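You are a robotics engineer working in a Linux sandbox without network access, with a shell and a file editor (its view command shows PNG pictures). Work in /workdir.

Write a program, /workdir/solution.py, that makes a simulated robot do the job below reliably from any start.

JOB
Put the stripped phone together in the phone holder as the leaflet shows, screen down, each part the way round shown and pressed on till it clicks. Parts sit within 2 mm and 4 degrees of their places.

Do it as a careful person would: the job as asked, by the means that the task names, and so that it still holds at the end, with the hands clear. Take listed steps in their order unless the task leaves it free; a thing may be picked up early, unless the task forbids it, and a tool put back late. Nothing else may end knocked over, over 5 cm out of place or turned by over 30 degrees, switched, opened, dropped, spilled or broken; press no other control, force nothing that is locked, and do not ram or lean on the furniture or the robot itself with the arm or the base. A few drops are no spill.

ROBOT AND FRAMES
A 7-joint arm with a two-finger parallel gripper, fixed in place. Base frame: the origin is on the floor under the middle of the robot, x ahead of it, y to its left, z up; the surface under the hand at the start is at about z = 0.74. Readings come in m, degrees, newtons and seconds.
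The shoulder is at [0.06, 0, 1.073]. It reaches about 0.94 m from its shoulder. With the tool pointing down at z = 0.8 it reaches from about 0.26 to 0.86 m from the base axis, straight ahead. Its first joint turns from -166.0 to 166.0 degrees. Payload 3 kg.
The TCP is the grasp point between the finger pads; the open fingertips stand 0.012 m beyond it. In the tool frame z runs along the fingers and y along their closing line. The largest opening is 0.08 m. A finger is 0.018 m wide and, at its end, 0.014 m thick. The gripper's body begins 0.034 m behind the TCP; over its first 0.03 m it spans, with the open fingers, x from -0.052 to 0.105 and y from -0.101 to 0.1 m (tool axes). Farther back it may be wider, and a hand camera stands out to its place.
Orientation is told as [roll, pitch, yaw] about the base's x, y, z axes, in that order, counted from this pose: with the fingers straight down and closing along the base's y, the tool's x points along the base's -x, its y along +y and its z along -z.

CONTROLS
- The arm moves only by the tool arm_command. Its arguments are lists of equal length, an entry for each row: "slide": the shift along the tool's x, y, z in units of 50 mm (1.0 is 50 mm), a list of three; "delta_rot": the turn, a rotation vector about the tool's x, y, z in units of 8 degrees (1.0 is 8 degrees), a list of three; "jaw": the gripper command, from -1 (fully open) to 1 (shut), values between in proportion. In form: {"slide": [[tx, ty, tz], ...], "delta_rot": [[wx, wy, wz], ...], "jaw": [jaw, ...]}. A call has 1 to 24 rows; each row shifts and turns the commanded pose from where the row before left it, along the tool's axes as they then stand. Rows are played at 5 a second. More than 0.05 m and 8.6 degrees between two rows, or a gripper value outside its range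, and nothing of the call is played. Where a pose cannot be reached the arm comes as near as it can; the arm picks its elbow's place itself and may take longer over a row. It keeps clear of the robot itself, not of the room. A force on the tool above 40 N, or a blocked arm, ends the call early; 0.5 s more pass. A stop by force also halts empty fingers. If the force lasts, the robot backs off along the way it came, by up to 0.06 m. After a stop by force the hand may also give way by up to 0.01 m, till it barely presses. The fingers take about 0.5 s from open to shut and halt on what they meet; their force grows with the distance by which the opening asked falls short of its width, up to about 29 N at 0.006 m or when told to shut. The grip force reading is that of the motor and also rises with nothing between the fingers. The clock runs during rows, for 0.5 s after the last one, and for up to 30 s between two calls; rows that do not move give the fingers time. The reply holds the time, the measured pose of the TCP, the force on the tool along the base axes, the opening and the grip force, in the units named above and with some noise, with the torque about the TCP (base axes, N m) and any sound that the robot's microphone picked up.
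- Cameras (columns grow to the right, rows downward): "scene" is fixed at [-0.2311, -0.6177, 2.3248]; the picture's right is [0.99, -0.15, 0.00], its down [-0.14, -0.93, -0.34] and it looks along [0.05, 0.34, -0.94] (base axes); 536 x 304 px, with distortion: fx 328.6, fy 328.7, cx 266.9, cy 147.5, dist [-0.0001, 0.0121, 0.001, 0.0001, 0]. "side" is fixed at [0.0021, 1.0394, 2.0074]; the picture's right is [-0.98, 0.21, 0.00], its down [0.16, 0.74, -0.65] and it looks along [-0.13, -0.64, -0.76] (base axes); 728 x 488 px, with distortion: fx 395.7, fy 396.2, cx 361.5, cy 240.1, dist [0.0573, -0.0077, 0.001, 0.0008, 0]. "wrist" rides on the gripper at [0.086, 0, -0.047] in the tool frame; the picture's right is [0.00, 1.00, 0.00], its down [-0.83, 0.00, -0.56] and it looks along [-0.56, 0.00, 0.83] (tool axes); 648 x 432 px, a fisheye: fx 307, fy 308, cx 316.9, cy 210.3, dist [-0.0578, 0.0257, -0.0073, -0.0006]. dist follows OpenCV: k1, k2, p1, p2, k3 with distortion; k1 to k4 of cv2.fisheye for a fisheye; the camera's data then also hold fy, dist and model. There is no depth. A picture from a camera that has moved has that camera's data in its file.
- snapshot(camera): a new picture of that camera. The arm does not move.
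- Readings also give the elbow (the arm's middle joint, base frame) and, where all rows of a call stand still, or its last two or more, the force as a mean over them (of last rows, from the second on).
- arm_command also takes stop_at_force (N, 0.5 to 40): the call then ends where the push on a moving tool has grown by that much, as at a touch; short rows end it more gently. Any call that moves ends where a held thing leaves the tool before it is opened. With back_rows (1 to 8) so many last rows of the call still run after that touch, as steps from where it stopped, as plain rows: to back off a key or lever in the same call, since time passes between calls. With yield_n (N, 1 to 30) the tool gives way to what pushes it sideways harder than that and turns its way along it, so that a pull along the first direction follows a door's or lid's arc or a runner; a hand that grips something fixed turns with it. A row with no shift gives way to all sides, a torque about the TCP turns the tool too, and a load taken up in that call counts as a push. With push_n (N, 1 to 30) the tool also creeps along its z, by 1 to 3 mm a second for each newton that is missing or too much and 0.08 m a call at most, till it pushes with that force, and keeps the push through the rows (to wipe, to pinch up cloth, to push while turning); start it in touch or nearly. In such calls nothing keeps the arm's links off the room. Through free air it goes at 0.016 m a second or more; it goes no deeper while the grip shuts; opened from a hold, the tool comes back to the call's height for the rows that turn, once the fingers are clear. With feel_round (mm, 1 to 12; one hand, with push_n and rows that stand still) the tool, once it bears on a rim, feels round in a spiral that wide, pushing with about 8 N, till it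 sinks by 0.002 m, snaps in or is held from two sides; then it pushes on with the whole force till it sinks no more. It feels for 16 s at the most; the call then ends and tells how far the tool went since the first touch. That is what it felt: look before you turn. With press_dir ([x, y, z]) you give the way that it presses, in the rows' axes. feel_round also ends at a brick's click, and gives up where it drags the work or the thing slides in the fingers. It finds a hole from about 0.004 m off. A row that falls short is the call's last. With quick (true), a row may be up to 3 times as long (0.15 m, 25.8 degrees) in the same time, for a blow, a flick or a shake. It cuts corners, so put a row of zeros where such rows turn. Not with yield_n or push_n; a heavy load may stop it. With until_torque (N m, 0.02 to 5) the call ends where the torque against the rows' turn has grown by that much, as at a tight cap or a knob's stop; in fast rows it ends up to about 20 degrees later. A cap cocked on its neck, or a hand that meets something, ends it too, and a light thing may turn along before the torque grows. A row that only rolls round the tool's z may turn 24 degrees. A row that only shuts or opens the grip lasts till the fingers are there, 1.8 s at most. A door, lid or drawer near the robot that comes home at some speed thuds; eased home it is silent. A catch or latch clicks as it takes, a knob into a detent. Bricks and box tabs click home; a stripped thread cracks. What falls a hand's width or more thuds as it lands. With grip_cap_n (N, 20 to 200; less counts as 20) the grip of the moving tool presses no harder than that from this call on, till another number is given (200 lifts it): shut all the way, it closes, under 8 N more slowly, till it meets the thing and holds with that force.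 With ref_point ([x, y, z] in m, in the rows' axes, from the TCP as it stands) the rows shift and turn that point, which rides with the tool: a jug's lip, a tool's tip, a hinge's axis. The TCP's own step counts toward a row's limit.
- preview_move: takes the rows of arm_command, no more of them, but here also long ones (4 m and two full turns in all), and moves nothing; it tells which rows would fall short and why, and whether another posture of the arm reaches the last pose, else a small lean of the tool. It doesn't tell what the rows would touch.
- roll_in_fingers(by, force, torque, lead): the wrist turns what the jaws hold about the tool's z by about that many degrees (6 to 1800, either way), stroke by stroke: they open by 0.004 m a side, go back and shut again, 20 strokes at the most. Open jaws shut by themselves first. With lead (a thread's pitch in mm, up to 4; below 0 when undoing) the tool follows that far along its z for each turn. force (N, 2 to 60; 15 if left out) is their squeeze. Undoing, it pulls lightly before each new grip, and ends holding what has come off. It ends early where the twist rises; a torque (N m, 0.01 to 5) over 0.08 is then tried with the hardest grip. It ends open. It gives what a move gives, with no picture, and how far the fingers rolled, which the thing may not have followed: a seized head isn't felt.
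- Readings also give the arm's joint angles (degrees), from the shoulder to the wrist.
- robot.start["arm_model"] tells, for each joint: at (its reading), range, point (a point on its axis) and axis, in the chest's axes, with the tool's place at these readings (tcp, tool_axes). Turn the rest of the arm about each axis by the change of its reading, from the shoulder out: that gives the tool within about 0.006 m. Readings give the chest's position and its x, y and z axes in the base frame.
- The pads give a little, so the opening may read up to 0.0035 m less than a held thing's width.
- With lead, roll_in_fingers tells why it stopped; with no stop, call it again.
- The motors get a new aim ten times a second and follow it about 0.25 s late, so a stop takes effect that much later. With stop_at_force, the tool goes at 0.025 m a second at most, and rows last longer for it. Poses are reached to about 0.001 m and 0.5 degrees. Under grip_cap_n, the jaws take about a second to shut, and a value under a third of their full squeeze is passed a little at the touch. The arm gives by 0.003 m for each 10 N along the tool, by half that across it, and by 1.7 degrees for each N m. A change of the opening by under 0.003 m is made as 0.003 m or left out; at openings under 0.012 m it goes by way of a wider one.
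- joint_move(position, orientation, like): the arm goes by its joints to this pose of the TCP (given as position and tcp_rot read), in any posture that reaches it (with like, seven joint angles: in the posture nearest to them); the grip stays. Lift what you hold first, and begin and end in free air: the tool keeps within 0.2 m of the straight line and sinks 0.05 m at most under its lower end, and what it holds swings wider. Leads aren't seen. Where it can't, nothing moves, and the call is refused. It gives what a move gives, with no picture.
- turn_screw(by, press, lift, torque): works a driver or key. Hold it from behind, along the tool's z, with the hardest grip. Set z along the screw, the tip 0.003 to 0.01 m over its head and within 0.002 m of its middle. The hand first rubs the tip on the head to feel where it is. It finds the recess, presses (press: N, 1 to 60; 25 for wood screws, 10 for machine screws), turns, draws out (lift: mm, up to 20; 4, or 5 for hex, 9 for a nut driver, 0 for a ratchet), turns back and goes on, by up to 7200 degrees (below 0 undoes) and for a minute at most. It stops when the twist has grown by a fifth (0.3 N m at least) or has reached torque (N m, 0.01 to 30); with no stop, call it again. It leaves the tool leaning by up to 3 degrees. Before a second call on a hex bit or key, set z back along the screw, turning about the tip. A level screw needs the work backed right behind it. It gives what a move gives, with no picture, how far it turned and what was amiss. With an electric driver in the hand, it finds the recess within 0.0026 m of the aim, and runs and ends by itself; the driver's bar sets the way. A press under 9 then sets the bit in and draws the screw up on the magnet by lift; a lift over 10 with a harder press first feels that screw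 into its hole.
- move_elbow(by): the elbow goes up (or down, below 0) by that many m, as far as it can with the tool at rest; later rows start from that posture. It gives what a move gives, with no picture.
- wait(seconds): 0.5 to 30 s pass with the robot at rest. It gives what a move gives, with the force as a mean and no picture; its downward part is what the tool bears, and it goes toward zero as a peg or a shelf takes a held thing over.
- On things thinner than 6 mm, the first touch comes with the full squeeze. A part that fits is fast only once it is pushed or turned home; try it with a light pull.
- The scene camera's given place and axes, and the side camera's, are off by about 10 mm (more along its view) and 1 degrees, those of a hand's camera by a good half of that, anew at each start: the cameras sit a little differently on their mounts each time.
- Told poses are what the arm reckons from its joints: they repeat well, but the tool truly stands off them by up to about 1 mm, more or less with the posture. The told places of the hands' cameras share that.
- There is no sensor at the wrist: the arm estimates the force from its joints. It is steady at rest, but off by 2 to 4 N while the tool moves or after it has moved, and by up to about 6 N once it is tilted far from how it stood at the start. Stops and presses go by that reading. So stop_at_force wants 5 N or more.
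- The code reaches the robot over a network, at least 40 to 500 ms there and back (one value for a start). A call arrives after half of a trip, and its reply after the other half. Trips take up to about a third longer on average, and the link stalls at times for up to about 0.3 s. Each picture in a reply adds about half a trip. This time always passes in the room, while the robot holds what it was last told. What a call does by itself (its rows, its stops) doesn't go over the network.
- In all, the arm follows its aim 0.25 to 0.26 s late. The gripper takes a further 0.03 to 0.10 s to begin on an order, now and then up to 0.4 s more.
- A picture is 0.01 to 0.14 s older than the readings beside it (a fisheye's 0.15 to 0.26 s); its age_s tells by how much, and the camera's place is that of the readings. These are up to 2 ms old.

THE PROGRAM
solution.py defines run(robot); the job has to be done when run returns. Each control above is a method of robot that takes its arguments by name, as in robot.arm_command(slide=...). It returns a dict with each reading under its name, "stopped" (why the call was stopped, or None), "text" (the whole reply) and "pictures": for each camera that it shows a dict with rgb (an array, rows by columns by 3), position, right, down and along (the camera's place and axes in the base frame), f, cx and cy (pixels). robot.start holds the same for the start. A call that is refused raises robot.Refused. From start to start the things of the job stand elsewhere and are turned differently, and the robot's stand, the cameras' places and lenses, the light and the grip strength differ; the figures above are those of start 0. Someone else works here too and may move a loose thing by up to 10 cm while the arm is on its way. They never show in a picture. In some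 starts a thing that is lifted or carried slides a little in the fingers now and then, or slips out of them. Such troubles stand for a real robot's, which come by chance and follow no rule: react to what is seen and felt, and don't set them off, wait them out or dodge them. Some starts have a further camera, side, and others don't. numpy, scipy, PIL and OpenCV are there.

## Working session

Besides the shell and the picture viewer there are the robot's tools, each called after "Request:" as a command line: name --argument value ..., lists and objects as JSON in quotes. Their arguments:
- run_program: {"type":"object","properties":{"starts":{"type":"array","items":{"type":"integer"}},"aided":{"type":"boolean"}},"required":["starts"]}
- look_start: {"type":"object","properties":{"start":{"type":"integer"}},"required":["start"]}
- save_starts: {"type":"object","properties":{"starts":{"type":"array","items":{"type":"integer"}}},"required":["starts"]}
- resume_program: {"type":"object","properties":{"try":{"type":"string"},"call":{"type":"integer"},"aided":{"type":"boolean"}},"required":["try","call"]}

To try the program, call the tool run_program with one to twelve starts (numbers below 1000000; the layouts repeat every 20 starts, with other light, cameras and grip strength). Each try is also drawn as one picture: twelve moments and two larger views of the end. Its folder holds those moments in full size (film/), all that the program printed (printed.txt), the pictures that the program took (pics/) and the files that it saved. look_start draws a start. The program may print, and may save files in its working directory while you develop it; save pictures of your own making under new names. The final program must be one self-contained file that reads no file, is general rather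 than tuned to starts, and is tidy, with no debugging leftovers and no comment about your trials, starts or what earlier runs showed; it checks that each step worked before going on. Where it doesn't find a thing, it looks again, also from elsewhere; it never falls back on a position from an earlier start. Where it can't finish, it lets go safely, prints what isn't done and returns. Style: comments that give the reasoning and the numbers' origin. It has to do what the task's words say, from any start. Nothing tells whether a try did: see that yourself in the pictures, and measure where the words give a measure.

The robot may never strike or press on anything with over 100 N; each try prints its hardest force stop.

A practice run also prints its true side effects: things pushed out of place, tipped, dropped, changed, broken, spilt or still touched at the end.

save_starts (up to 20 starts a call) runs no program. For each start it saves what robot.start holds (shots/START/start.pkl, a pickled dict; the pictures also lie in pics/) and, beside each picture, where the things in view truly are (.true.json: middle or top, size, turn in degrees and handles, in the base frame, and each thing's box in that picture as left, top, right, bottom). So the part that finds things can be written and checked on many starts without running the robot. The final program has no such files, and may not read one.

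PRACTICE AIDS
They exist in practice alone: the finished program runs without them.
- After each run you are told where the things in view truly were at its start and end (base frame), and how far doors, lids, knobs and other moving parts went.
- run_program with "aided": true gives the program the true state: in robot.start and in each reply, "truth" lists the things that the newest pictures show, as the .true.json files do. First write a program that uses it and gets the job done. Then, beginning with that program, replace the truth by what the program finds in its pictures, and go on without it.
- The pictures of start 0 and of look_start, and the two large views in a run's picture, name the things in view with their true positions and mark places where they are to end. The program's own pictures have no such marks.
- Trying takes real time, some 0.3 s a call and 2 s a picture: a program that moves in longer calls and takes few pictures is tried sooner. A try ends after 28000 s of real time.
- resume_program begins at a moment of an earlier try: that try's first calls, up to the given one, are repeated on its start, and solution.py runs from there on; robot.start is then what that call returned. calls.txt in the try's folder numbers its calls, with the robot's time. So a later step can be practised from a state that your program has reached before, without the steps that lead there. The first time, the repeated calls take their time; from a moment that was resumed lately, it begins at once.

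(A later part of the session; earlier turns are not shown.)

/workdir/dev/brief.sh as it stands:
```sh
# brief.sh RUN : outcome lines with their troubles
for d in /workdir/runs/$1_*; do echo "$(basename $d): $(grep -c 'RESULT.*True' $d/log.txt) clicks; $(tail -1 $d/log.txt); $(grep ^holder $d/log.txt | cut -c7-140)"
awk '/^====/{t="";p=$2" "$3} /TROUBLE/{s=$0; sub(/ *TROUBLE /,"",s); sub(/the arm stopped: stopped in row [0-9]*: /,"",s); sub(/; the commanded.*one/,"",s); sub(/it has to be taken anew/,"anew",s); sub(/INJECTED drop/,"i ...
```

Request:
run_program --starts '[340,341,342,343,344,346,347,348,351,353,357,360]' --aided true

```text
start 340: the program ran to its end; ended at 846 s after 511 calls; force stops 0; side effects: none; picture: runs/042_start340/film.png
truly, at the start (base frame, m): phone frame middle [0.456, -0.368, 0.754], turned -65.0 degrees; coin motor middle [0.449, 0.208, 0.753], turned -88.0 degrees; grilled earpiece middle [0.451, 0.166, 0.753], turned -88.0 degrees; headphone module middle [0.452, 0.124, 0.753], turned -88.0 degrees; phone main board middle [0.532, 0.193, 0.753], turned -88.0 degrees; square camera middle [0.454, 0.082, 0.754], turned -88.0 degrees; narrow charging board middle [0.535, 0.108, 0.753], turned -88.0 degrees; inner cover middle [0.624, 0.191, 0.753], turned -88.0 degrees; long loudspeaker middle [0.627, 0.111, 0.754], turned -88.0 degrees; flat battery middle [0.539, -0.329, 0.754], turned -65.0 degrees; phone back shell middle [0.622, -0.29, 0.755], turned -65.0 degrees; large parts rest middle [0.539, -0.329, 0.749], turned -65.0 degrees
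truly, at the end (base frame, m): phone frame middle [0.578, -0.085, 0.76], turned -90.0 degrees; phone main board middle [0.578, -0.055, 0.762], turned -90.0 degrees; square camera middle [0.578, -0.049, 0.765], turned -91.0 degrees; narrow charging board middle [0.578, -0.138, 0.763], turned -91.0 degrees; inner cover middle [0.578, -0.048, 0.765], turned -91.0 degrees; long loudspeaker middle [0.578, -0.139, 0.764], turned -91.0 degrees; flat battery middle [0.578, -0.101, 0.763], turned -90.0 degrees; phone back shell middle [0.578, -0.085, 0.764], turned -90.0 degrees; phone leaflet middle [0.849, -0.094, 0.873], turned -93.0 degrees; small parts rest middle [0.543, 0.148, 0.748], turned -88.0 degrees; large parts rest middle [0.539, -0.329, 0.749], turned -65.0 degrees; small plug middle [0.553, 0.285, 0.744], turned -90.0 degrees; worn thumb stick middle [0.648, -0.495, 0.753], turned -90.0 degrees; blue phone middle [0.696, 0.33, 0.769], turned -90.0 degrees
The phone is put together.

start 341: the program ran to its end; ended at 1038 s after 556 calls; force stops 0; side effects: none; picture: runs/042_start341/film.png
truly, at the start (base frame, m): phone frame middle [0.553, 0.176, 0.754], turned -36.0 degrees; coin motor middle [0.199, 0.578, 0.753], turned -50.0 degrees; grilled earpiece middle [0.226, 0.546, 0.753], turned -50.0 degrees; headphone module middle [0.253, 0.513, 0.753], turned -50.0 degrees; phone main board middle [0.273, 0.617, 0.753], turned -50.0 degrees; square camera middle [0.279, 0.481, 0.754], turned -50.0 degrees; narrow charging board middle [0.328, 0.551, 0.753], turned -50.0 degrees; inner cover middle [0.347, 0.672, 0.753], turned -50.0 degrees; long loudspeaker middle [0.398, 0.61, 0.754], turned -50.0 degrees; flat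 battery middle [0.607, 0.25, 0.754], turned -36.0 degrees; phone back shell middle [0.662, 0.324, 0.755], turned -36.0 degrees; small parts rest middle [0.31, 0.588, 0.748], turned -50.0 degrees; charging lead middle [0.084, 0.628, 0.742]; small plug middle [0.189, 0.663, 0.744], turned -45.0 degrees
truly, at the end (base frame, m): phone frame middle [0.469, 0.42, 0.76], turned -45.0 degrees; phone main board middle [0.448, 0.441, 0.762], turned -45.0 degrees; square camera middle [0.444, 0.445, 0.764], turned -45.0 degrees; narrow charging board middle [0.506, 0.382, 0.763], turned -45.0 degrees; inner cover middle [0.442, 0.446, 0.765], turned -44.0 degrees; long loudspeaker middle [0.506, 0.382, 0.764], turned -45.0 degrees; flat battery middle [0.48, 0.409, 0.763], turned -45.0 degrees; phone back shell middle [0.469, 0.42, 0.764], turned -45.0 degrees; large parts rest middle [0.607, 0.25, 0.749], turned -36.0 degrees; small parts rest middle [0.31, 0.588, 0.748], turned -50.0 degrees; phone leaflet middle [0.733, 0.58, 0.873], turned -58.0 degrees; small plug middle [0.189, 0.663, 0.744], turned -45.0 degrees; worn thumb stick middle [0.808, 0.179, 0.753], turned -45.0 degrees; blue phone middle [0.259, 0.796, 0.769], turned -45.0 degrees
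The phone is put together.

start 342: the program ran to its end; ended at 857 s after 511 calls; force stops 0; side effects: none; picture: runs/042_start342/film.png
truly, at the start (base frame, m): phone frame middle [0.503, 0.145, 0.754], turned -65.0 degrees; phone main board middle [0.232, 0.539, 0.753], turned -34.0 degrees; narrow charging board middle [0.303, 0.49, 0.753], turned -34.0 degrees; inner cover middle [0.289, 0.612, 0.753], turned -34.0 degrees; long loudspeaker middle [0.355, 0.566, 0.754], turned -34.0 degrees; flat battery middle [0.587, 0.184, 0.754], turned -65.0 degrees; phone back shell middle [0.67, 0.222, 0.755], turned -65.0 degrees; large parts rest middle [0.587, 0.184, 0.749], turned -65.0 degrees; worn thumb stick middle [0.773, 0.144, 0.753], turned -45.0 degrees; worn thumb stick middle [0.819, 0.098, 0.753], turned -45.0 degrees; new thumb stick middle [0.875, -0.033, 0.766], turned -45.0 degrees; controller faceplate middle [0.893, -0.047, 0.761], turned -45.0 degrees; game controller middle [0.876, -0.064, 0.751], turned -45.0 degrees
truly, at the end (base frame, m): phone frame middle [0.433, 0.385, 0.76], turned -45.0 degrees; phone main board middle [0.412, 0.406, 0.762], turned -45.0 degrees; square camera middle [0.407, 0.41, 0.765], turned -45.0 degrees; narrow charging board middle [0.471, 0.347, 0.763], turned -44.0 degrees; inner cover middle [0.407, 0.411, 0.765], turned -45.0 degrees; long loudspeaker middle [0.471, 0.347, 0.764], turned -45.0 degrees; flat battery middle [0.444, 0.374, 0.763], turned -45.0 degrees; phone back shell middle [0.433, 0.385, 0.764], turned -45.0 degrees; small parts rest middle [0.275, 0.521, 0.748], turned -34.0 degrees; phone leaflet middle [0.67, 0.531, 0.873], turned -36.0 degrees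; large parts rest middle [0.587, 0.184, 0.749], turned -65.0 degrees; small plug middle [0.154, 0.628, 0.744], turned -45.0 degrees; worn thumb stick middle [0.773, 0.144, 0.753], turned -45.0 degrees; blue phone middle [0.223, 0.761, 0.769], turned -45.0 degrees
The phone is put together.

start 343: the program ran to its end; ended at 1077 s after 634 calls; force stops 0; side effects: none; picture: runs/042_start343/film.png
truly, at the start (base frame, m): phone frame middle [0.569, 0.145, 0.754], turned -44.0 degrees; grilled earpiece middle [0.269, 0.454, 0.753], turned -35.0 degrees; headphone module middle [0.304, 0.43, 0.753], turned -35.0 degrees; phone main board middle [0.297, 0.535, 0.753], turned -35.0 degrees; square camera middle [0.338, 0.406, 0.754], turned -35.0 degrees; narrow charging board middle [0.366, 0.486, 0.753], turned -35.0 degrees; inner cover middle [0.353, 0.608, 0.753], turned -35.0 degrees; long loudspeaker middle [0.419, 0.562, 0.754], turned -35.0 degrees; flat battery middle [0.634, 0.211, 0.754], turned -44.0 degrees; phone back shell middle [0.698, 0.277, 0.755], turned -44.0 degrees; large parts rest middle [0.634, 0.211, 0.749], turned -44.0 degrees
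truly, at the end (base frame, m): phone frame middle [0.504, 0.385, 0.76], turned -45.0 degrees; phone main board middle [0.483, 0.406, 0.762], turned -45.0 degrees; square camera middle [0.479, 0.41, 0.765], turned -47.0 degrees; narrow charging board middle [0.541, 0.347, 0.763], turned -46.0 degrees; inner cover middle [0.477, 0.411, 0.765], turned -45.0 degrees; long loudspeaker middle [0.542, 0.347, 0.764], turned -45.0 degrees; flat battery middle [0.515, 0.374, 0.763], turned -45.0 degrees; phone back shell middle [0.504, 0.385, 0.764], turned -45.0 degrees; large parts rest middle [0.634, 0.211, 0.749], turned -44.0 degrees; small parts rest middle [0.339, 0.517, 0.748], turned -35.0 degrees; phone leaflet middle [0.727, 0.522, 0.873], turned -44.0 degrees; small plug middle [0.224, 0.628, 0.744], turned -45.0 degrees; worn thumb stick middle [0.844, 0.144, 0.753], turned -45.0 degrees
The phone is put together.

start 344: the program ran to its end; ended at 993 s after 508 calls; force stops 0; side effects: none; picture: runs/042_start344/film.png
truly, at the start (base frame, m): phone frame middle [0.58, 0.124, 0.754], turned -54.0 degrees; coin motor middle [0.227, 0.443, 0.753], turned -33.0 degrees; grilled earpiece middle [0.262, 0.42, 0.753], turned -33.0 degrees; headphone module middle [0.297, 0.397, 0.753], turned -33.0 degrees; phone main board middle [0.287, 0.502, 0.753], turned -33.0 degrees; square camera middle [0.332, 0.375, 0.754], turned -33.0 degrees; narrow charging board middle [0.358, 0.456, 0.753], turned -33.0 degrees; inner cover middle [0.341, 0.577, 0.753], turned -33.0 degrees; long loudspeaker middle [0.408, 0.533, 0.754], turned -33.0 degrees; flat battery middle [0.654, 0.178, 0.754], turned -54.0 degrees; phone back shell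 middle [0.729, 0.232, 0.755], turned -54.0 degrees; small parts rest middle [0.33, 0.486, 0.748], turned -33.0 degrees; small plug middle [0.224, 0.628, 0.744], turned -45.0 degrees; charging lead middle [0.119, 0.593, 0.742]; large plug middle [0.155, 0.699, 0.744], turned -45.0 degrees; blue phone middle [0.294, 0.761, 0.769], turned -45.0 degrees
truly, at the end (base frame, m): phone frame middle [0.504, 0.384, 0.76], turned -45.0 degrees; phone main board middle [0.483, 0.406, 0.762], turned -45.0 degrees; square camera middle [0.479, 0.41, 0.765], turned -46.0 degrees; narrow charging board middle [0.542, 0.347, 0.763], turned -45.0 degrees; inner cover middle [0.478, 0.411, 0.765], turned -45.0 degrees; long loudspeaker middle [0.542, 0.347, 0.764], turned -45.0 degrees; flat battery middle [0.515, 0.373, 0.763], turned -45.0 degrees; phone back shell middle [0.504, 0.384, 0.764], turned -45.0 degrees; small parts rest middle [0.33, 0.486, 0.748], turned -33.0 degrees; large parts rest middle [0.654, 0.178, 0.749], turned -54.0 degrees; phone leaflet middle [0.695, 0.639, 0.873], turned -36.0 degrees; small plug middle [0.224, 0.628, 0.744], turned -45.0 degrees; worn thumb stick middle [0.844, 0.144, 0.753], turned -45.0 degrees; blue phone middle [0.294, 0.761, 0.769], turned -45.0 degrees
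The phone is put together.

start 346: the program ran to its end; ended at 944 s after 486 calls; force stops 0; side effects: none; picture: runs/042_start346/film.png
truly, at the start (base frame, m): phone frame middle [0.458, 0.148, 0.754], turned -45.0 degrees; grilled earpiece middle [0.186, 0.467, 0.753], turned -52.0 degrees; headphone module middle [0.212, 0.434, 0.753], turned -52.0 degrees; phone main board middle [0.236, 0.536, 0.753], turned -52.0 degrees; square camera middle [0.238, 0.401, 0.754], turned -52.0 degrees; narrow charging board middle [0.288, 0.47, 0.753], turned -52.0 degrees; inner cover middle [0.311, 0.59, 0.753], turned -52.0 degrees; long loudspeaker middle [0.361, 0.526, 0.754], turned -52.0 degrees; flat battery middle [0.523, 0.213, 0.754], turned -45.0 degrees; phone back shell middle [0.588, 0.278, 0.755], turned -45.0 degrees; large parts rest middle [0.523, 0.213, 0.749], turned -45.0 degrees; small parts rest middle [0.271, 0.507, 0.748], turned -52.0 degrees; phone leaflet middle [0.577, 0.648, 0.873], turned -38.0 degrees
truly, at the end (base frame, m): phone frame middle [0.434, 0.384, 0.76], turned -45.0 degrees; phone main board middle [0.413, 0.405, 0.762], turned -44.0 degrees; square camera middle [0.408, 0.41, 0.765], turned -45.0 degrees; narrow charging board middle [0.471, 0.347, 0.763], turned -45.0 degrees; inner cover middle [0.407, 0.411, 0.765], turned -45.0 degrees; long loudspeaker middle [0.471, 0.347, 0.764], turned -45.0 degrees; flat battery middle [0.445, 0.373, 0.763], turned -45.0 degrees; phone back shell middle [0.434, 0.384, 0.764], turned -45.0 degrees; large parts rest middle [0.523, 0.213, 0.749], turned -45.0 degrees; small parts rest middle [0.271, 0.507, 0.748], turned -52.0 degrees; phone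 leaflet middle [0.577, 0.648, 0.873], turned -38.0 degrees; small plug middle [0.154, 0.628, 0.744], turned -45.0 degrees; worn thumb stick middle [0.773, 0.144, 0.753], turned -45.0 degrees; blue phone middle [0.223, 0.761, 0.769], turned -45.0 degrees
The phone is put together.

start 347: the program ran to its end; ended at 944 s after 526 calls; force stops 0; side effects: none; picture: runs/042_start347/film.png
truly, at the start (base frame, m): phone frame middle [0.572, 0.126, 0.754], turned -47.0 degrees; coin motor middle [0.197, 0.508, 0.753], turned -51.0 degrees; grilled earpiece middle [0.224, 0.476, 0.753], turned -51.0 degrees; headphone module middle [0.25, 0.443, 0.753], turned -51.0 degrees; phone main board middle [0.272, 0.546, 0.753], turned -51.0 degrees; square camera middle [0.277, 0.411, 0.754], turned -51.0 degrees; narrow charging board middle [0.326, 0.481, 0.753], turned -51.0 degrees; inner cover middle [0.346, 0.601, 0.753], turned -51.0 degrees; long loudspeaker middle [0.397, 0.539, 0.754], turned -51.0 degrees; flat battery middle [0.639, 0.189, 0.754], turned -47.0 degrees; phone back shell middle [0.706, 0.252, 0.755], turned -47.0 degrees; small parts rest middle [0.308, 0.518, 0.748], turned -51.0 degrees; small plug middle [0.189, 0.592, 0.744], turned -45.0 degrees; charging lead middle [0.084, 0.558, 0.742]; large plug middle [0.119, 0.664, 0.744], turned -45.0 degrees; blue phone middle [0.259, 0.726, 0.769], turned -45.0 degrees
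truly, at the end (base frame, m): phone frame middle [0.469, 0.349, 0.76], turned -45.0 degrees; phone main board middle [0.448, 0.37, 0.762], turned -45.0 degrees; square camera middle [0.443, 0.374, 0.765], turned -47.0 degrees; narrow charging board middle [0.506, 0.312, 0.763], turned -45.0 degrees; inner cover middle [0.442, 0.376, 0.765], turned -45.0 degrees; long loudspeaker middle [0.506, 0.312, 0.764], turned -45.0 degrees; flat battery middle [0.48, 0.338, 0.763], turned -45.0 degrees; phone back shell middle [0.469, 0.349, 0.764], turned -45.0 degrees; large parts rest middle [0.639, 0.189, 0.749], turned -47.0 degrees; small parts rest middle [0.308, 0.518, 0.748], turned -50.0 degrees; phone leaflet middle [0.696, 0.571, 0.873], turned -36.0 degrees; small plug middle [0.189, 0.592, 0.744], turned -45.0 degrees; worn thumb stick middle [0.808, 0.109, 0.753], turned -45.0 degrees; blue phone middle [0.259, 0.726, 0.769], turned -45.0 degrees
The phone is put together.

start 348: the program ran to its end; ended at 58 s after 37 calls; force stops 1, the hardest at 40 N; side effects: none; picture: runs/042_start348/film.png
truly, at the start (base frame, m): phone frame middle [0.542, 0.022, 0.754], turned -56.0 degrees; coin motor middle [0.204, 0.425, 0.753], turned -42.0 degrees; grilled earpiece middle [0.235, 0.397, 0.753], turned -42.0 degrees; headphone module middle [0.266, 0.369, 0.753], turned -42.0 degrees; phone main board middle [0.273, 0.474, 0.753], turned -42.0 degrees; square camera middle [0.297, 0.341, 0.754], turned -42.0 degrees; narrow charging board middle [0.336, 0.417, 0.753], turned -42.0 degrees; inner cover middle [0.338, 0.539, 0.753], turned -42.0 degrees; long loudspeaker middle [0.398, 0.485, 0.754], turned -42.0 degrees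; flat battery middle [0.618, 0.073, 0.754], turned -56.0 degrees; phone back shell middle [0.695, 0.124, 0.755], turned -56.0 degrees; small parts rest middle [0.313, 0.451, 0.748], turned -42.0 degrees; phone leaflet middle [0.671, 0.455, 0.873], turned -49.0 degrees; small plug middle [0.189, 0.522, 0.744], turned -45.0 degrees; large parts rest middle [0.618, 0.073, 0.749], turned -56.0 degrees; charging lead middle [0.084, 0.487, 0.742]
truly, at the end (base frame, m): phone frame middle [0.542, 0.022, 0.754], turned -56.0 degrees; headphone module middle [0.266, 0.369, 0.753], turned -42.0 degrees; phone main board middle [0.273, 0.474, 0.753], turned -42.0 degrees; square camera middle [0.297, 0.341, 0.754], turned -42.0 degrees; narrow charging board middle [0.336, 0.417, 0.753], turned -42.0 degrees; inner cover middle [0.338, 0.539, 0.753], turned -42.0 degrees; long loudspeaker middle [0.398, 0.485, 0.754], turned -42.0 degrees; flat battery middle [0.618, 0.073, 0.754], turned -56.0 degrees; phone back shell middle [0.695, 0.124, 0.755], turned -56.0 degrees; small parts rest middle [0.313, 0.451, 0.748], turned -42.0 degrees; phone leaflet middle [0.671, 0.455, 0.873], turned -49.0 degrees; large parts rest middle [0.618, 0.073, 0.749], turned -56.0 degrees; small plug middle [0.189, 0.522, 0.744], turned -45.0 degrees; blue phone middle [0.259, 0.655, 0.769], turned -45.0 degrees; charging lead middle [0.084, 0.487, 0.742]; large plug middle [0.119, 0.593, 0.744], turned -45.0 degrees
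Stopped, since the arm stopped: stopped in row 5: the force on the tool passed its limit at 40 N (the readings are from after the stop); the commanded pose is now the measured one. Not put in: frame, headphone module, earpiece, coin motor, main board, camera, charging board, inner cover, loudspeaker, battery, back shell.

start 351: the program ran to its end; ended at 779 s after 482 calls; force stops 0; side effects: none; picture: runs/042_start351/film.png
truly, at the start (base frame, m): phone frame middle [0.456, 0.183, 0.754], turned -44.0 degrees; coin motor middle [0.122, 0.486, 0.753], turned -32.0 degrees; grilled earpiece middle [0.157, 0.463, 0.753], turned -32.0 degrees; headphone module middle [0.193, 0.441, 0.753], turned -32.0 degrees; phone main board middle [0.18, 0.546, 0.753], turned -32.0 degrees; square camera middle [0.229, 0.419, 0.754], turned -32.0 degrees; narrow charging board middle [0.253, 0.501, 0.753], turned -32.0 degrees; inner cover middle [0.233, 0.621, 0.753], turned -32.0 degrees; long loudspeaker middle [0.301, 0.579, 0.754], turned -32.0 degrees; flat battery middle [0.52, 0.249, 0.754], turned -44.0 degrees; phone back shell middle [0.584, 0.316, 0.755], turned -44.0 degrees; large parts rest middle [0.52, 0.249, 0.749], turned -44.0 degrees; worn thumb stick middle [0.702, 0.144, 0.753], turned -45.0 degrees
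truly, at the end (base frame, m): phone frame middle [0.363, 0.385, 0.76], turned -45.0 degrees; phone main board middle [0.341, 0.406, 0.762], turned -45.0 degrees; square camera middle [0.337, 0.41, 0.765], turned -46.0 degrees; narrow charging board middle [0.4, 0.347, 0.763], turned -47.0 degrees; inner cover middle [0.336, 0.411, 0.765], turned -45.0 degrees; long loudspeaker middle [0.4, 0.347, 0.764], turned -46.0 degrees; flat battery middle [0.374, 0.374, 0.763], turned -45.0 degrees; phone back shell middle [0.363, 0.385, 0.764], turned -45.0 degrees; small parts rest middle [0.224, 0.53, 0.748], turned -32.0 degrees; large parts rest middle [0.52, 0.249, 0.749], turned -44.0 degrees; phone leaflet middle [0.601, 0.545, 0.873], turned -44.0 degrees; small plug middle [0.083, 0.628, 0.744], turned -45.0 degrees; blue phone middle [0.152, 0.761, 0.769], turned -45.0 degrees
The phone is put together.

start 353: the program ran to its end; ended at 9525 s after 3005 calls; force stops 0; side effects: none; picture: runs/042_start353/film.png
truly, at the start (base frame, m): phone frame middle [0.493, 0.348, 0.754], turned -68.0 degrees; coin motor middle [0.181, 0.706, 0.753], turned -48.0 degrees; grilled earpiece middle [0.209, 0.675, 0.753], turned -48.0 degrees; headphone module middle [0.237, 0.644, 0.753], turned -48.0 degrees; phone main board middle [0.254, 0.748, 0.753], turned -48.0 degrees; square camera middle [0.266, 0.613, 0.754], turned -48.0 degrees; narrow charging board middle [0.311, 0.685, 0.753], turned -48.0 degrees; inner cover middle [0.326, 0.806, 0.753], turned -48.0 degrees; long loudspeaker middle [0.38, 0.747, 0.754], turned -48.0 degrees; flat battery middle [0.579, 0.383, 0.754], turned -68.0 degrees; phone back shell middle [0.664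, 0.417, 0.755], turned -68.0 degrees; large parts rest middle [0.579, 0.383, 0.749], turned -68.0 degrees
truly, at the end (base frame, m): phone frame middle [0.462, 0.57, 0.762], turned -47.0 degrees; phone main board middle [0.442, 0.592, 0.765], turned -47.0 degrees; square camera middle [0.437, 0.596, 0.767], turned -48.0 degrees; narrow charging board middle [0.498, 0.532, 0.763], turned -46.0 degrees; inner cover middle [0.436, 0.598, 0.767], turned -47.0 degrees; long loudspeaker middle [0.355, 0.77, 0.747], turned 142.0 degrees; flat battery middle [0.579, 0.383, 0.754], turned -68.0 degrees; phone back shell middle [0.664, 0.417, 0.755], turned -68.0 degrees; large parts rest middle [0.579, 0.383, 0.749], turned -68.0 degrees; small parts rest middle [0.287, 0.726, 0.748], turned -46.0 degrees; phone leaflet middle [0.716, 0.743, 0.873], turned -41.0 degrees; small plug middle [0.189, 0.805, 0.744], turned -45.0 degrees; worn thumb stick middle [0.808, 0.32, 0.753], turned -45.0 degrees
Stopped, since the loudspeaker could not be put in. Not put in: loudspeaker, battery, back shell.

start 357: the program ran to its end; ended at 1061 s after 607 calls; force stops 0; side effects: none; picture: runs/042_start357/film.png
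truly, at the start (base frame, m): phone frame middle [0.488, 0.357, 0.754], turned -71.0 degrees; coin motor middle [0.193, 0.703, 0.753], turned -46.0 degrees; grilled earpiece middle [0.223, 0.673, 0.753], turned -46.0 degrees; headphone module middle [0.252, 0.643, 0.753], turned -46.0 degrees; phone main board middle [0.265, 0.747, 0.753], turned -46.0 degrees; square camera middle [0.281, 0.613, 0.754], turned -46.0 degrees; narrow charging board middle [0.324, 0.687, 0.753], turned -46.0 degrees; inner cover middle [0.334, 0.808, 0.753], turned -46.0 degrees; long loudspeaker middle [0.39, 0.751, 0.754], turned -46.0 degrees; flat battery middle [0.575, 0.387, 0.754], turned -71.0 degrees; phone back shell middle [0.662, 0.417, 0.755], turned -71.0 degrees; large parts rest middle [0.575, 0.387, 0.749], turned -71.0 degrees
truly, at the end (base frame, m): phone frame middle [0.469, 0.561, 0.76], turned -45.0 degrees; phone main board middle [0.448, 0.582, 0.762], turned -45.0 degrees; square camera middle [0.443, 0.587, 0.764], turned -45.0 degrees; narrow charging board middle [0.506, 0.524, 0.763], turned -46.0 degrees; inner cover middle [0.442, 0.588, 0.765], turned -45.0 degrees; long loudspeaker middle [0.507, 0.524, 0.764], turned -45.0 degrees; flat battery middle [0.48, 0.55, 0.763], turned -45.0 degrees; phone back shell middle [0.469, 0.561, 0.764], turned -45.0 degrees; large parts rest middle [0.575, 0.387, 0.749], turned -71.0 degrees; small parts rest middle [0.303, 0.722, 0.748], turned -46.0 degrees; phone leaflet middle [0.662, 0.764, 0.873], turned -50.0 degrees; small plug middle [0.189, 0.805, 0.744], turned -45.0 degrees; worn thumb stick middle [0.808, 0.32, 0.753], turned -45.0 degrees; blue phone middle [0.259, 0.938, 0.769], turned -45.0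 degrees
The phone is put together.

start 360: the program ran to its end; ended at 968 s after 485 calls; force stops 0; side effects: none; picture: runs/042_start360/film.png
truly, at the start (base frame, m): phone frame middle [0.456, -0.368, 0.754], turned -65.0 degrees; coin motor middle [0.449, 0.208, 0.753], turned -88.0 degrees; grilled earpiece middle [0.451, 0.166, 0.753], turned -88.0 degrees; headphone module middle [0.452, 0.124, 0.753], turned -88.0 degrees; phone main board middle [0.532, 0.193, 0.753], turned -88.0 degrees; square camera middle [0.454, 0.082, 0.754], turned -88.0 degrees; narrow charging board middle [0.535, 0.108, 0.753], turned -88.0 degrees; inner cover middle [0.624, 0.191, 0.753], turned -88.0 degrees; long loudspeaker middle [0.627, 0.111, 0.754], turned -88.0 degrees; flat battery middle [0.539, -0.329, 0.754], turned -65.0 degrees; phone back shell middle [0.622, -0.29, 0.755], turned -65.0 degrees; small parts rest middle [0.543, 0.148, 0.748], turned -88.0 degrees; charging lead middle [0.454, 0.335, 0.742]; small plug middle [0.553, 0.285, 0.744], turned -90.0 degrees; large plug middle [0.554, 0.385, 0.744], turned -90.0 degrees
truly, at the end (base frame, m): phone frame middle [0.578, -0.085, 0.76], turned -90.0 degrees; phone main board middle [0.578, -0.055, 0.762], turned -90.0 degrees; square camera middle [0.578, -0.049, 0.765], turned -91.0 degrees; inner cover middle [0.578, -0.047, 0.765], turned -90.0 degrees; long loudspeaker middle [0.578, -0.138, 0.764], turned -90.0 degrees; flat battery middle [0.578, -0.101, 0.763], turned -90.0 degrees; phone back shell middle [0.578, -0.085, 0.764], turned -90.0 degrees; phone leaflet middle [0.849, -0.094, 0.873], turned -93.0 degrees; small parts rest middle [0.543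, 0.148, 0.748], turned -88.0 degrees; large parts rest middle [0.539, -0.329, 0.749], turned -65.0 degrees; small plug middle [0.553, 0.285, 0.744], turned -90.0 degrees; worn thumb stick middle [0.648, -0.495, 0.753], turned -90.0 degrees; blue phone middle [0.696, 0.33, 0.769], turned -90.0 degrees
The phone is put together.
```

```bash
cd /workdir && bash dev/brief.sh 042 1 | cut -c1-200 | sed 's/;  \[.*//'
```

```text
042_start340: 10 clicks; calls 511 time 860
042_start341: 10 clicks; calls 556 time 967
  main board | the held thing left the tool 233
  inner cover | the held thing left the tool 381
042_start342: 10 clicks; calls 511 time 853
042_start343: 10 clicks; calls 634 time 1024
  charging board | it has not gone home 352
  battery 475 | the held thing left the tool 490 | anew 516
042_start344: 10 clicks; calls 508 time 949
042_start346: 10 clicks; calls 486 time 956
042_start347: 10 clicks; calls 526 time 971
042_start348: 0 clicks; calls 37 time 68; 
042_start351: 10 clicks; calls 482 time 814
042_start353: 7 clicks; calls 3005 time 8744
  inner cover | anew 358
042_start357: 10 clicks; calls 607 time 1070
  inner cover | anew 358
  loudspeaker 424 | anew 441
042_start360: 10 clicks; calls 485 time 934
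```

```bash
cd /workdir && cat runs/042_start348/log.txt | cut -c1-170 | tail -12; echo; sed -n '/==== loudspeaker/,$p' runs/042_start353/log.txt | grep -v 'overview\|^  inspect' | cut -c1-190 | head -60
```

```text
  view 5 (array([-0.19, -0.32, -0.17, -0.01,  0.07, -0.  ]), '0.86')
  view 6 (array([ 0.04, -0.03, -0.36, -0.09,  0.15, -0.02]), '1.00')
  view 7 (array([ 0.11,  0.04, -0.15,  0.02,  0.11, -0.01]), '0.85')
  solved [468.8 277.6 740.1 | -45.1 0.0 0.0] mount [-1.62 -2.96 13.34 -0.31 -0.22 -0.2 ] 8 [0.25 0.18 0.28 0.1  0.11 0.07]
  view 8 (array([-0.11,  0.44,  0.16,  0.11,  0.1 , -0.01]), '0.89')
  solved [468.8 277.6 740.1 | -45.1 0.0 0.0] mount [-1.59 -2.91 13.35 -0.3  -0.21 -0.17] 9 [0.25 0.36 0.31 0.11 0.12 0.07]
  view 9 (array([-0.14,  0.04, -0.01,  0.04, -0.06, -0.01]), '0.89')
  solved [468.7 277.7 740.1 | -45.1 0.0 0.0] mount [-1.55 -2.92 13.34 -0.31 -0.21 -0.18] 10 [0.25 0.33 0.31 0.1  0.12 0.06]
  view 10 (array([-0.12, -0.34, -0.03, -0.16,  0.08, -0.  ]), '1.00')
  solved [468.7 277.6 739.9 | -45.1 0.0 0.0] mount [-1.54 -3.02 13.48 -0.3  -0.21 -0.18] 11 [0.24 0.36 0.29 0.15 0.12 0.06]
      #37 arm_command: stopped in row 5: the force on the tool passed its limit at 40 N (the readings are from after the stop); the commanded pose is now the measured one
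calls 37 time 68

==== loudspeaker 427
      truth inner cover [442, 588, 765] (-45.0, 0)
  recognised ('[-194.5 67.6 10.6 | -2.7 0.1 -0.1]', '0.96') 1.90
  again [-194.5 67.6 10.8 | -2.5 0.2 -0.2] 0.94
  grip 270 [-0.0 -0.0 1.5 | -90.0 0.0 -18.0] opening 22.9 False spare 10
  descent 4.0:3 1.2:3 0.1:3  [-0.04  0.01 -0.08]
      #447 arm_command: stopped in row 6: the held thing left the tool; the commanded pose is now the measured one
  TROUBLE the arm stopped: stopped in row 6: the held thing left the tool; the commanded pose is now the measured one 447
      truth long loudspeaker [355, 770, 747] (142.0, 180)
      truth small parts rest [287, 726, 748] (-46.0, 0)
  recognised ('[-228.0 66.7 -0.2 | -172.5 0.0 0.2]', '0.41') 1.26
  recognised ('[-228.9 66.7 -0.8 | -172.8 0.0 -0.1]', '0.44') 1.32
      #489 arm_command: out of reach, approached as far as the arm can: row 12 (row 12: the arm is stretched; short by 0.003 m and 4.0 degrees)
  recognised ('[-228.5 66.8 -0.8 | -172.8 -0.1 -0.1]', '0.46') 1.31
  recognised ('[-228.9 66.6 -1.1 | -172.8 0.0 0.0]', '0.43') 1.29
  recognised ('[-229.1 66.6 -0.9 | -172.8 0.0 -0.1]', '0.44') 1.32
  recognised ('[23.5 2.7 15.2 | -179.0 0.3 0.1]', '0.51') 1.09
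  grip 180 [0.0 0.0 7.7 | 180.0 0.0 0.0] opening 61.5 True spare 107
  descent 17.1:0 14.6:-0 12.7:0 9.4:0 7.4:-0 5.2:1 3.2:-2 -0.1:0 -0.1:0  [-0.16  0.02  0.14]
  TROUBLE the fingers do not get down beside it 555
  recognised ('[-0.8 -19.5 19.1 | -92.3 31.7 -2.6]', '0.40') 0.98
  recognised ('[-228.3 66.7 -0.2 | -172.7 -0.1 0.1]', '0.41') 1.28
  recognised ('[-8.4 2.6 23.0 | -179.6 0.2 -0.0]', '0.35') 0.94
  recognised ('[-228.5 66.8 -1.0 | -172.6 -0.1 -0.1]', '0.43') 1.31
  recognised ('[-228.6 67.1 -1.0 | -172.7 -0.2 -0.0]', '0.44') 1.31
      #611 arm_command: out of reach, approached as far as the arm can: row 12 (row 12: the arm is stretched; short by 0.002 m and 7.0 degrees)
  recognised ('[-228.7 67.0 -1.3 | -172.7 -0.1 -0.1]', '0.44') 1.29
      #619 arm_command: out of reach, approached as far as the arm can: row 13 (row 13: the arm is stretched; short by 0.005 m and 4.0 degrees)
  recognised ('[-228.6 66.7 -0.8 | -173.0 0.0 -0.1]', '0.41') 1.28
  recognised ('[204.9 -47.8 10.8 | 139.0 -0.0 -0.1]', '0.32') 0.89
  recognised ('[-229.0 66.8 -0.9 | -172.8 0.0 -0.0]', '0.44') 1.31
  recognised ('[16.7 4.0 30.1 | -178.6 21.6 3.3]', '0.51') 1.08
  again [16.6 3.9 30.0 | -178.5 20.6 3.7] 0.42
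  grip 180 [-0.0 -0.0 1.5 | 180.0 0.0 0.0] opening 61.5 False spare 80
  descent 17.3:0 16.1:-1 13.4:2 10.8:-1 8.3:-2 6.7:-3 4.3:-1 1.4:0 1.4:0  [ 0.02  0.01 -1.5 ]
  gripped 43.8 of 53.5, 0 N, load 1
  TROUBLE it is not between the fingers 723
  recognised ('[16.7 4.3 33.3 | 179.3 31.1 -1.5]', '0.54') 1.12
  again [16.6 4.4 33.6 | 178.5 31.9 -3.7] 0.38
  grip 180 [0.0 0.0 1.5 | 180.0 0.0 0.0] opening 61.5 False spare 89
  descent 17.4:-1 15.5:-1 12.0:2 10.3:2 7.8:-1 5.3:-0 2.2:1 -0.4:2 -0.4:2  [ 0.24 -0.7   0.24]
  gripped 44.5 of 53.5, 0 N, load 1
  TROUBLE it is not between the fingers 750
  recognised ('[6.5 3.9 29.2 | 179.5 -0.2 -0.2]', '0.47') 1.07
  recognised ('[-228.8 66.6 -0.8 | -172.8 0.1 -0.0]', '0.43') 1.32
  recognised ('[17.6 4.2 30.2 | 179.5 28.6 0.7]', '0.53') 1.11
  again [17.6 4.1 30.3 | 179.0 28.6 -0.0] 0.39
  grip 180 [-0.0 0.0 1.5 | 180.0 0.0 0.0] opening 61.5 False spare 81
  descent 17.4:-0 15.0:-1 12.7:-1 9.7:1 6.4:-0 4.2:1 1.6:1 -1.0:-0  [ 0.13 -0.45  1.12]
  gripped 44.8 of 53.5, 0 N, load -0
  TROUBLE it is not between the fingers 796
  recognised ('[4.2 3.4 21.0 | -179.9 -0.0 -0.0]', '0.46') 1.01
  recognised ('[-229.0 66.4 -1.3 | -172.7 0.0 0.1]', '0.43') 1.32
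  recognised ('[23.3 7.1 23.4 | 175.2 -0.0 0.1]', '0.38') 0.99
  recognised ('[-228.9 66.9 -1.0 | -172.8 0.0 -0.1]', '0.43') 1.31
  recognised ('[-229.0 66.8 -1.4 | -172.7 0.0 0.1]', '0.44') 1.32
  recognised ('[-229.0 66.6 -1.1 | -172.7 0.0 0.0]', '0.43') 1.31
  recognised ('[215.2 -21.5 16.1 | 65.0 -28.9 3.0]', '0.42') 0.99
  recognised ('[216.3 -21.6 17.2 | 66.1 0.4 -0.1]', '0.33') 0.91
  recognised ('[-229.0 66.8 -1.2 | -172.7 0.0 -0.0]', '0.44') 1.32
```

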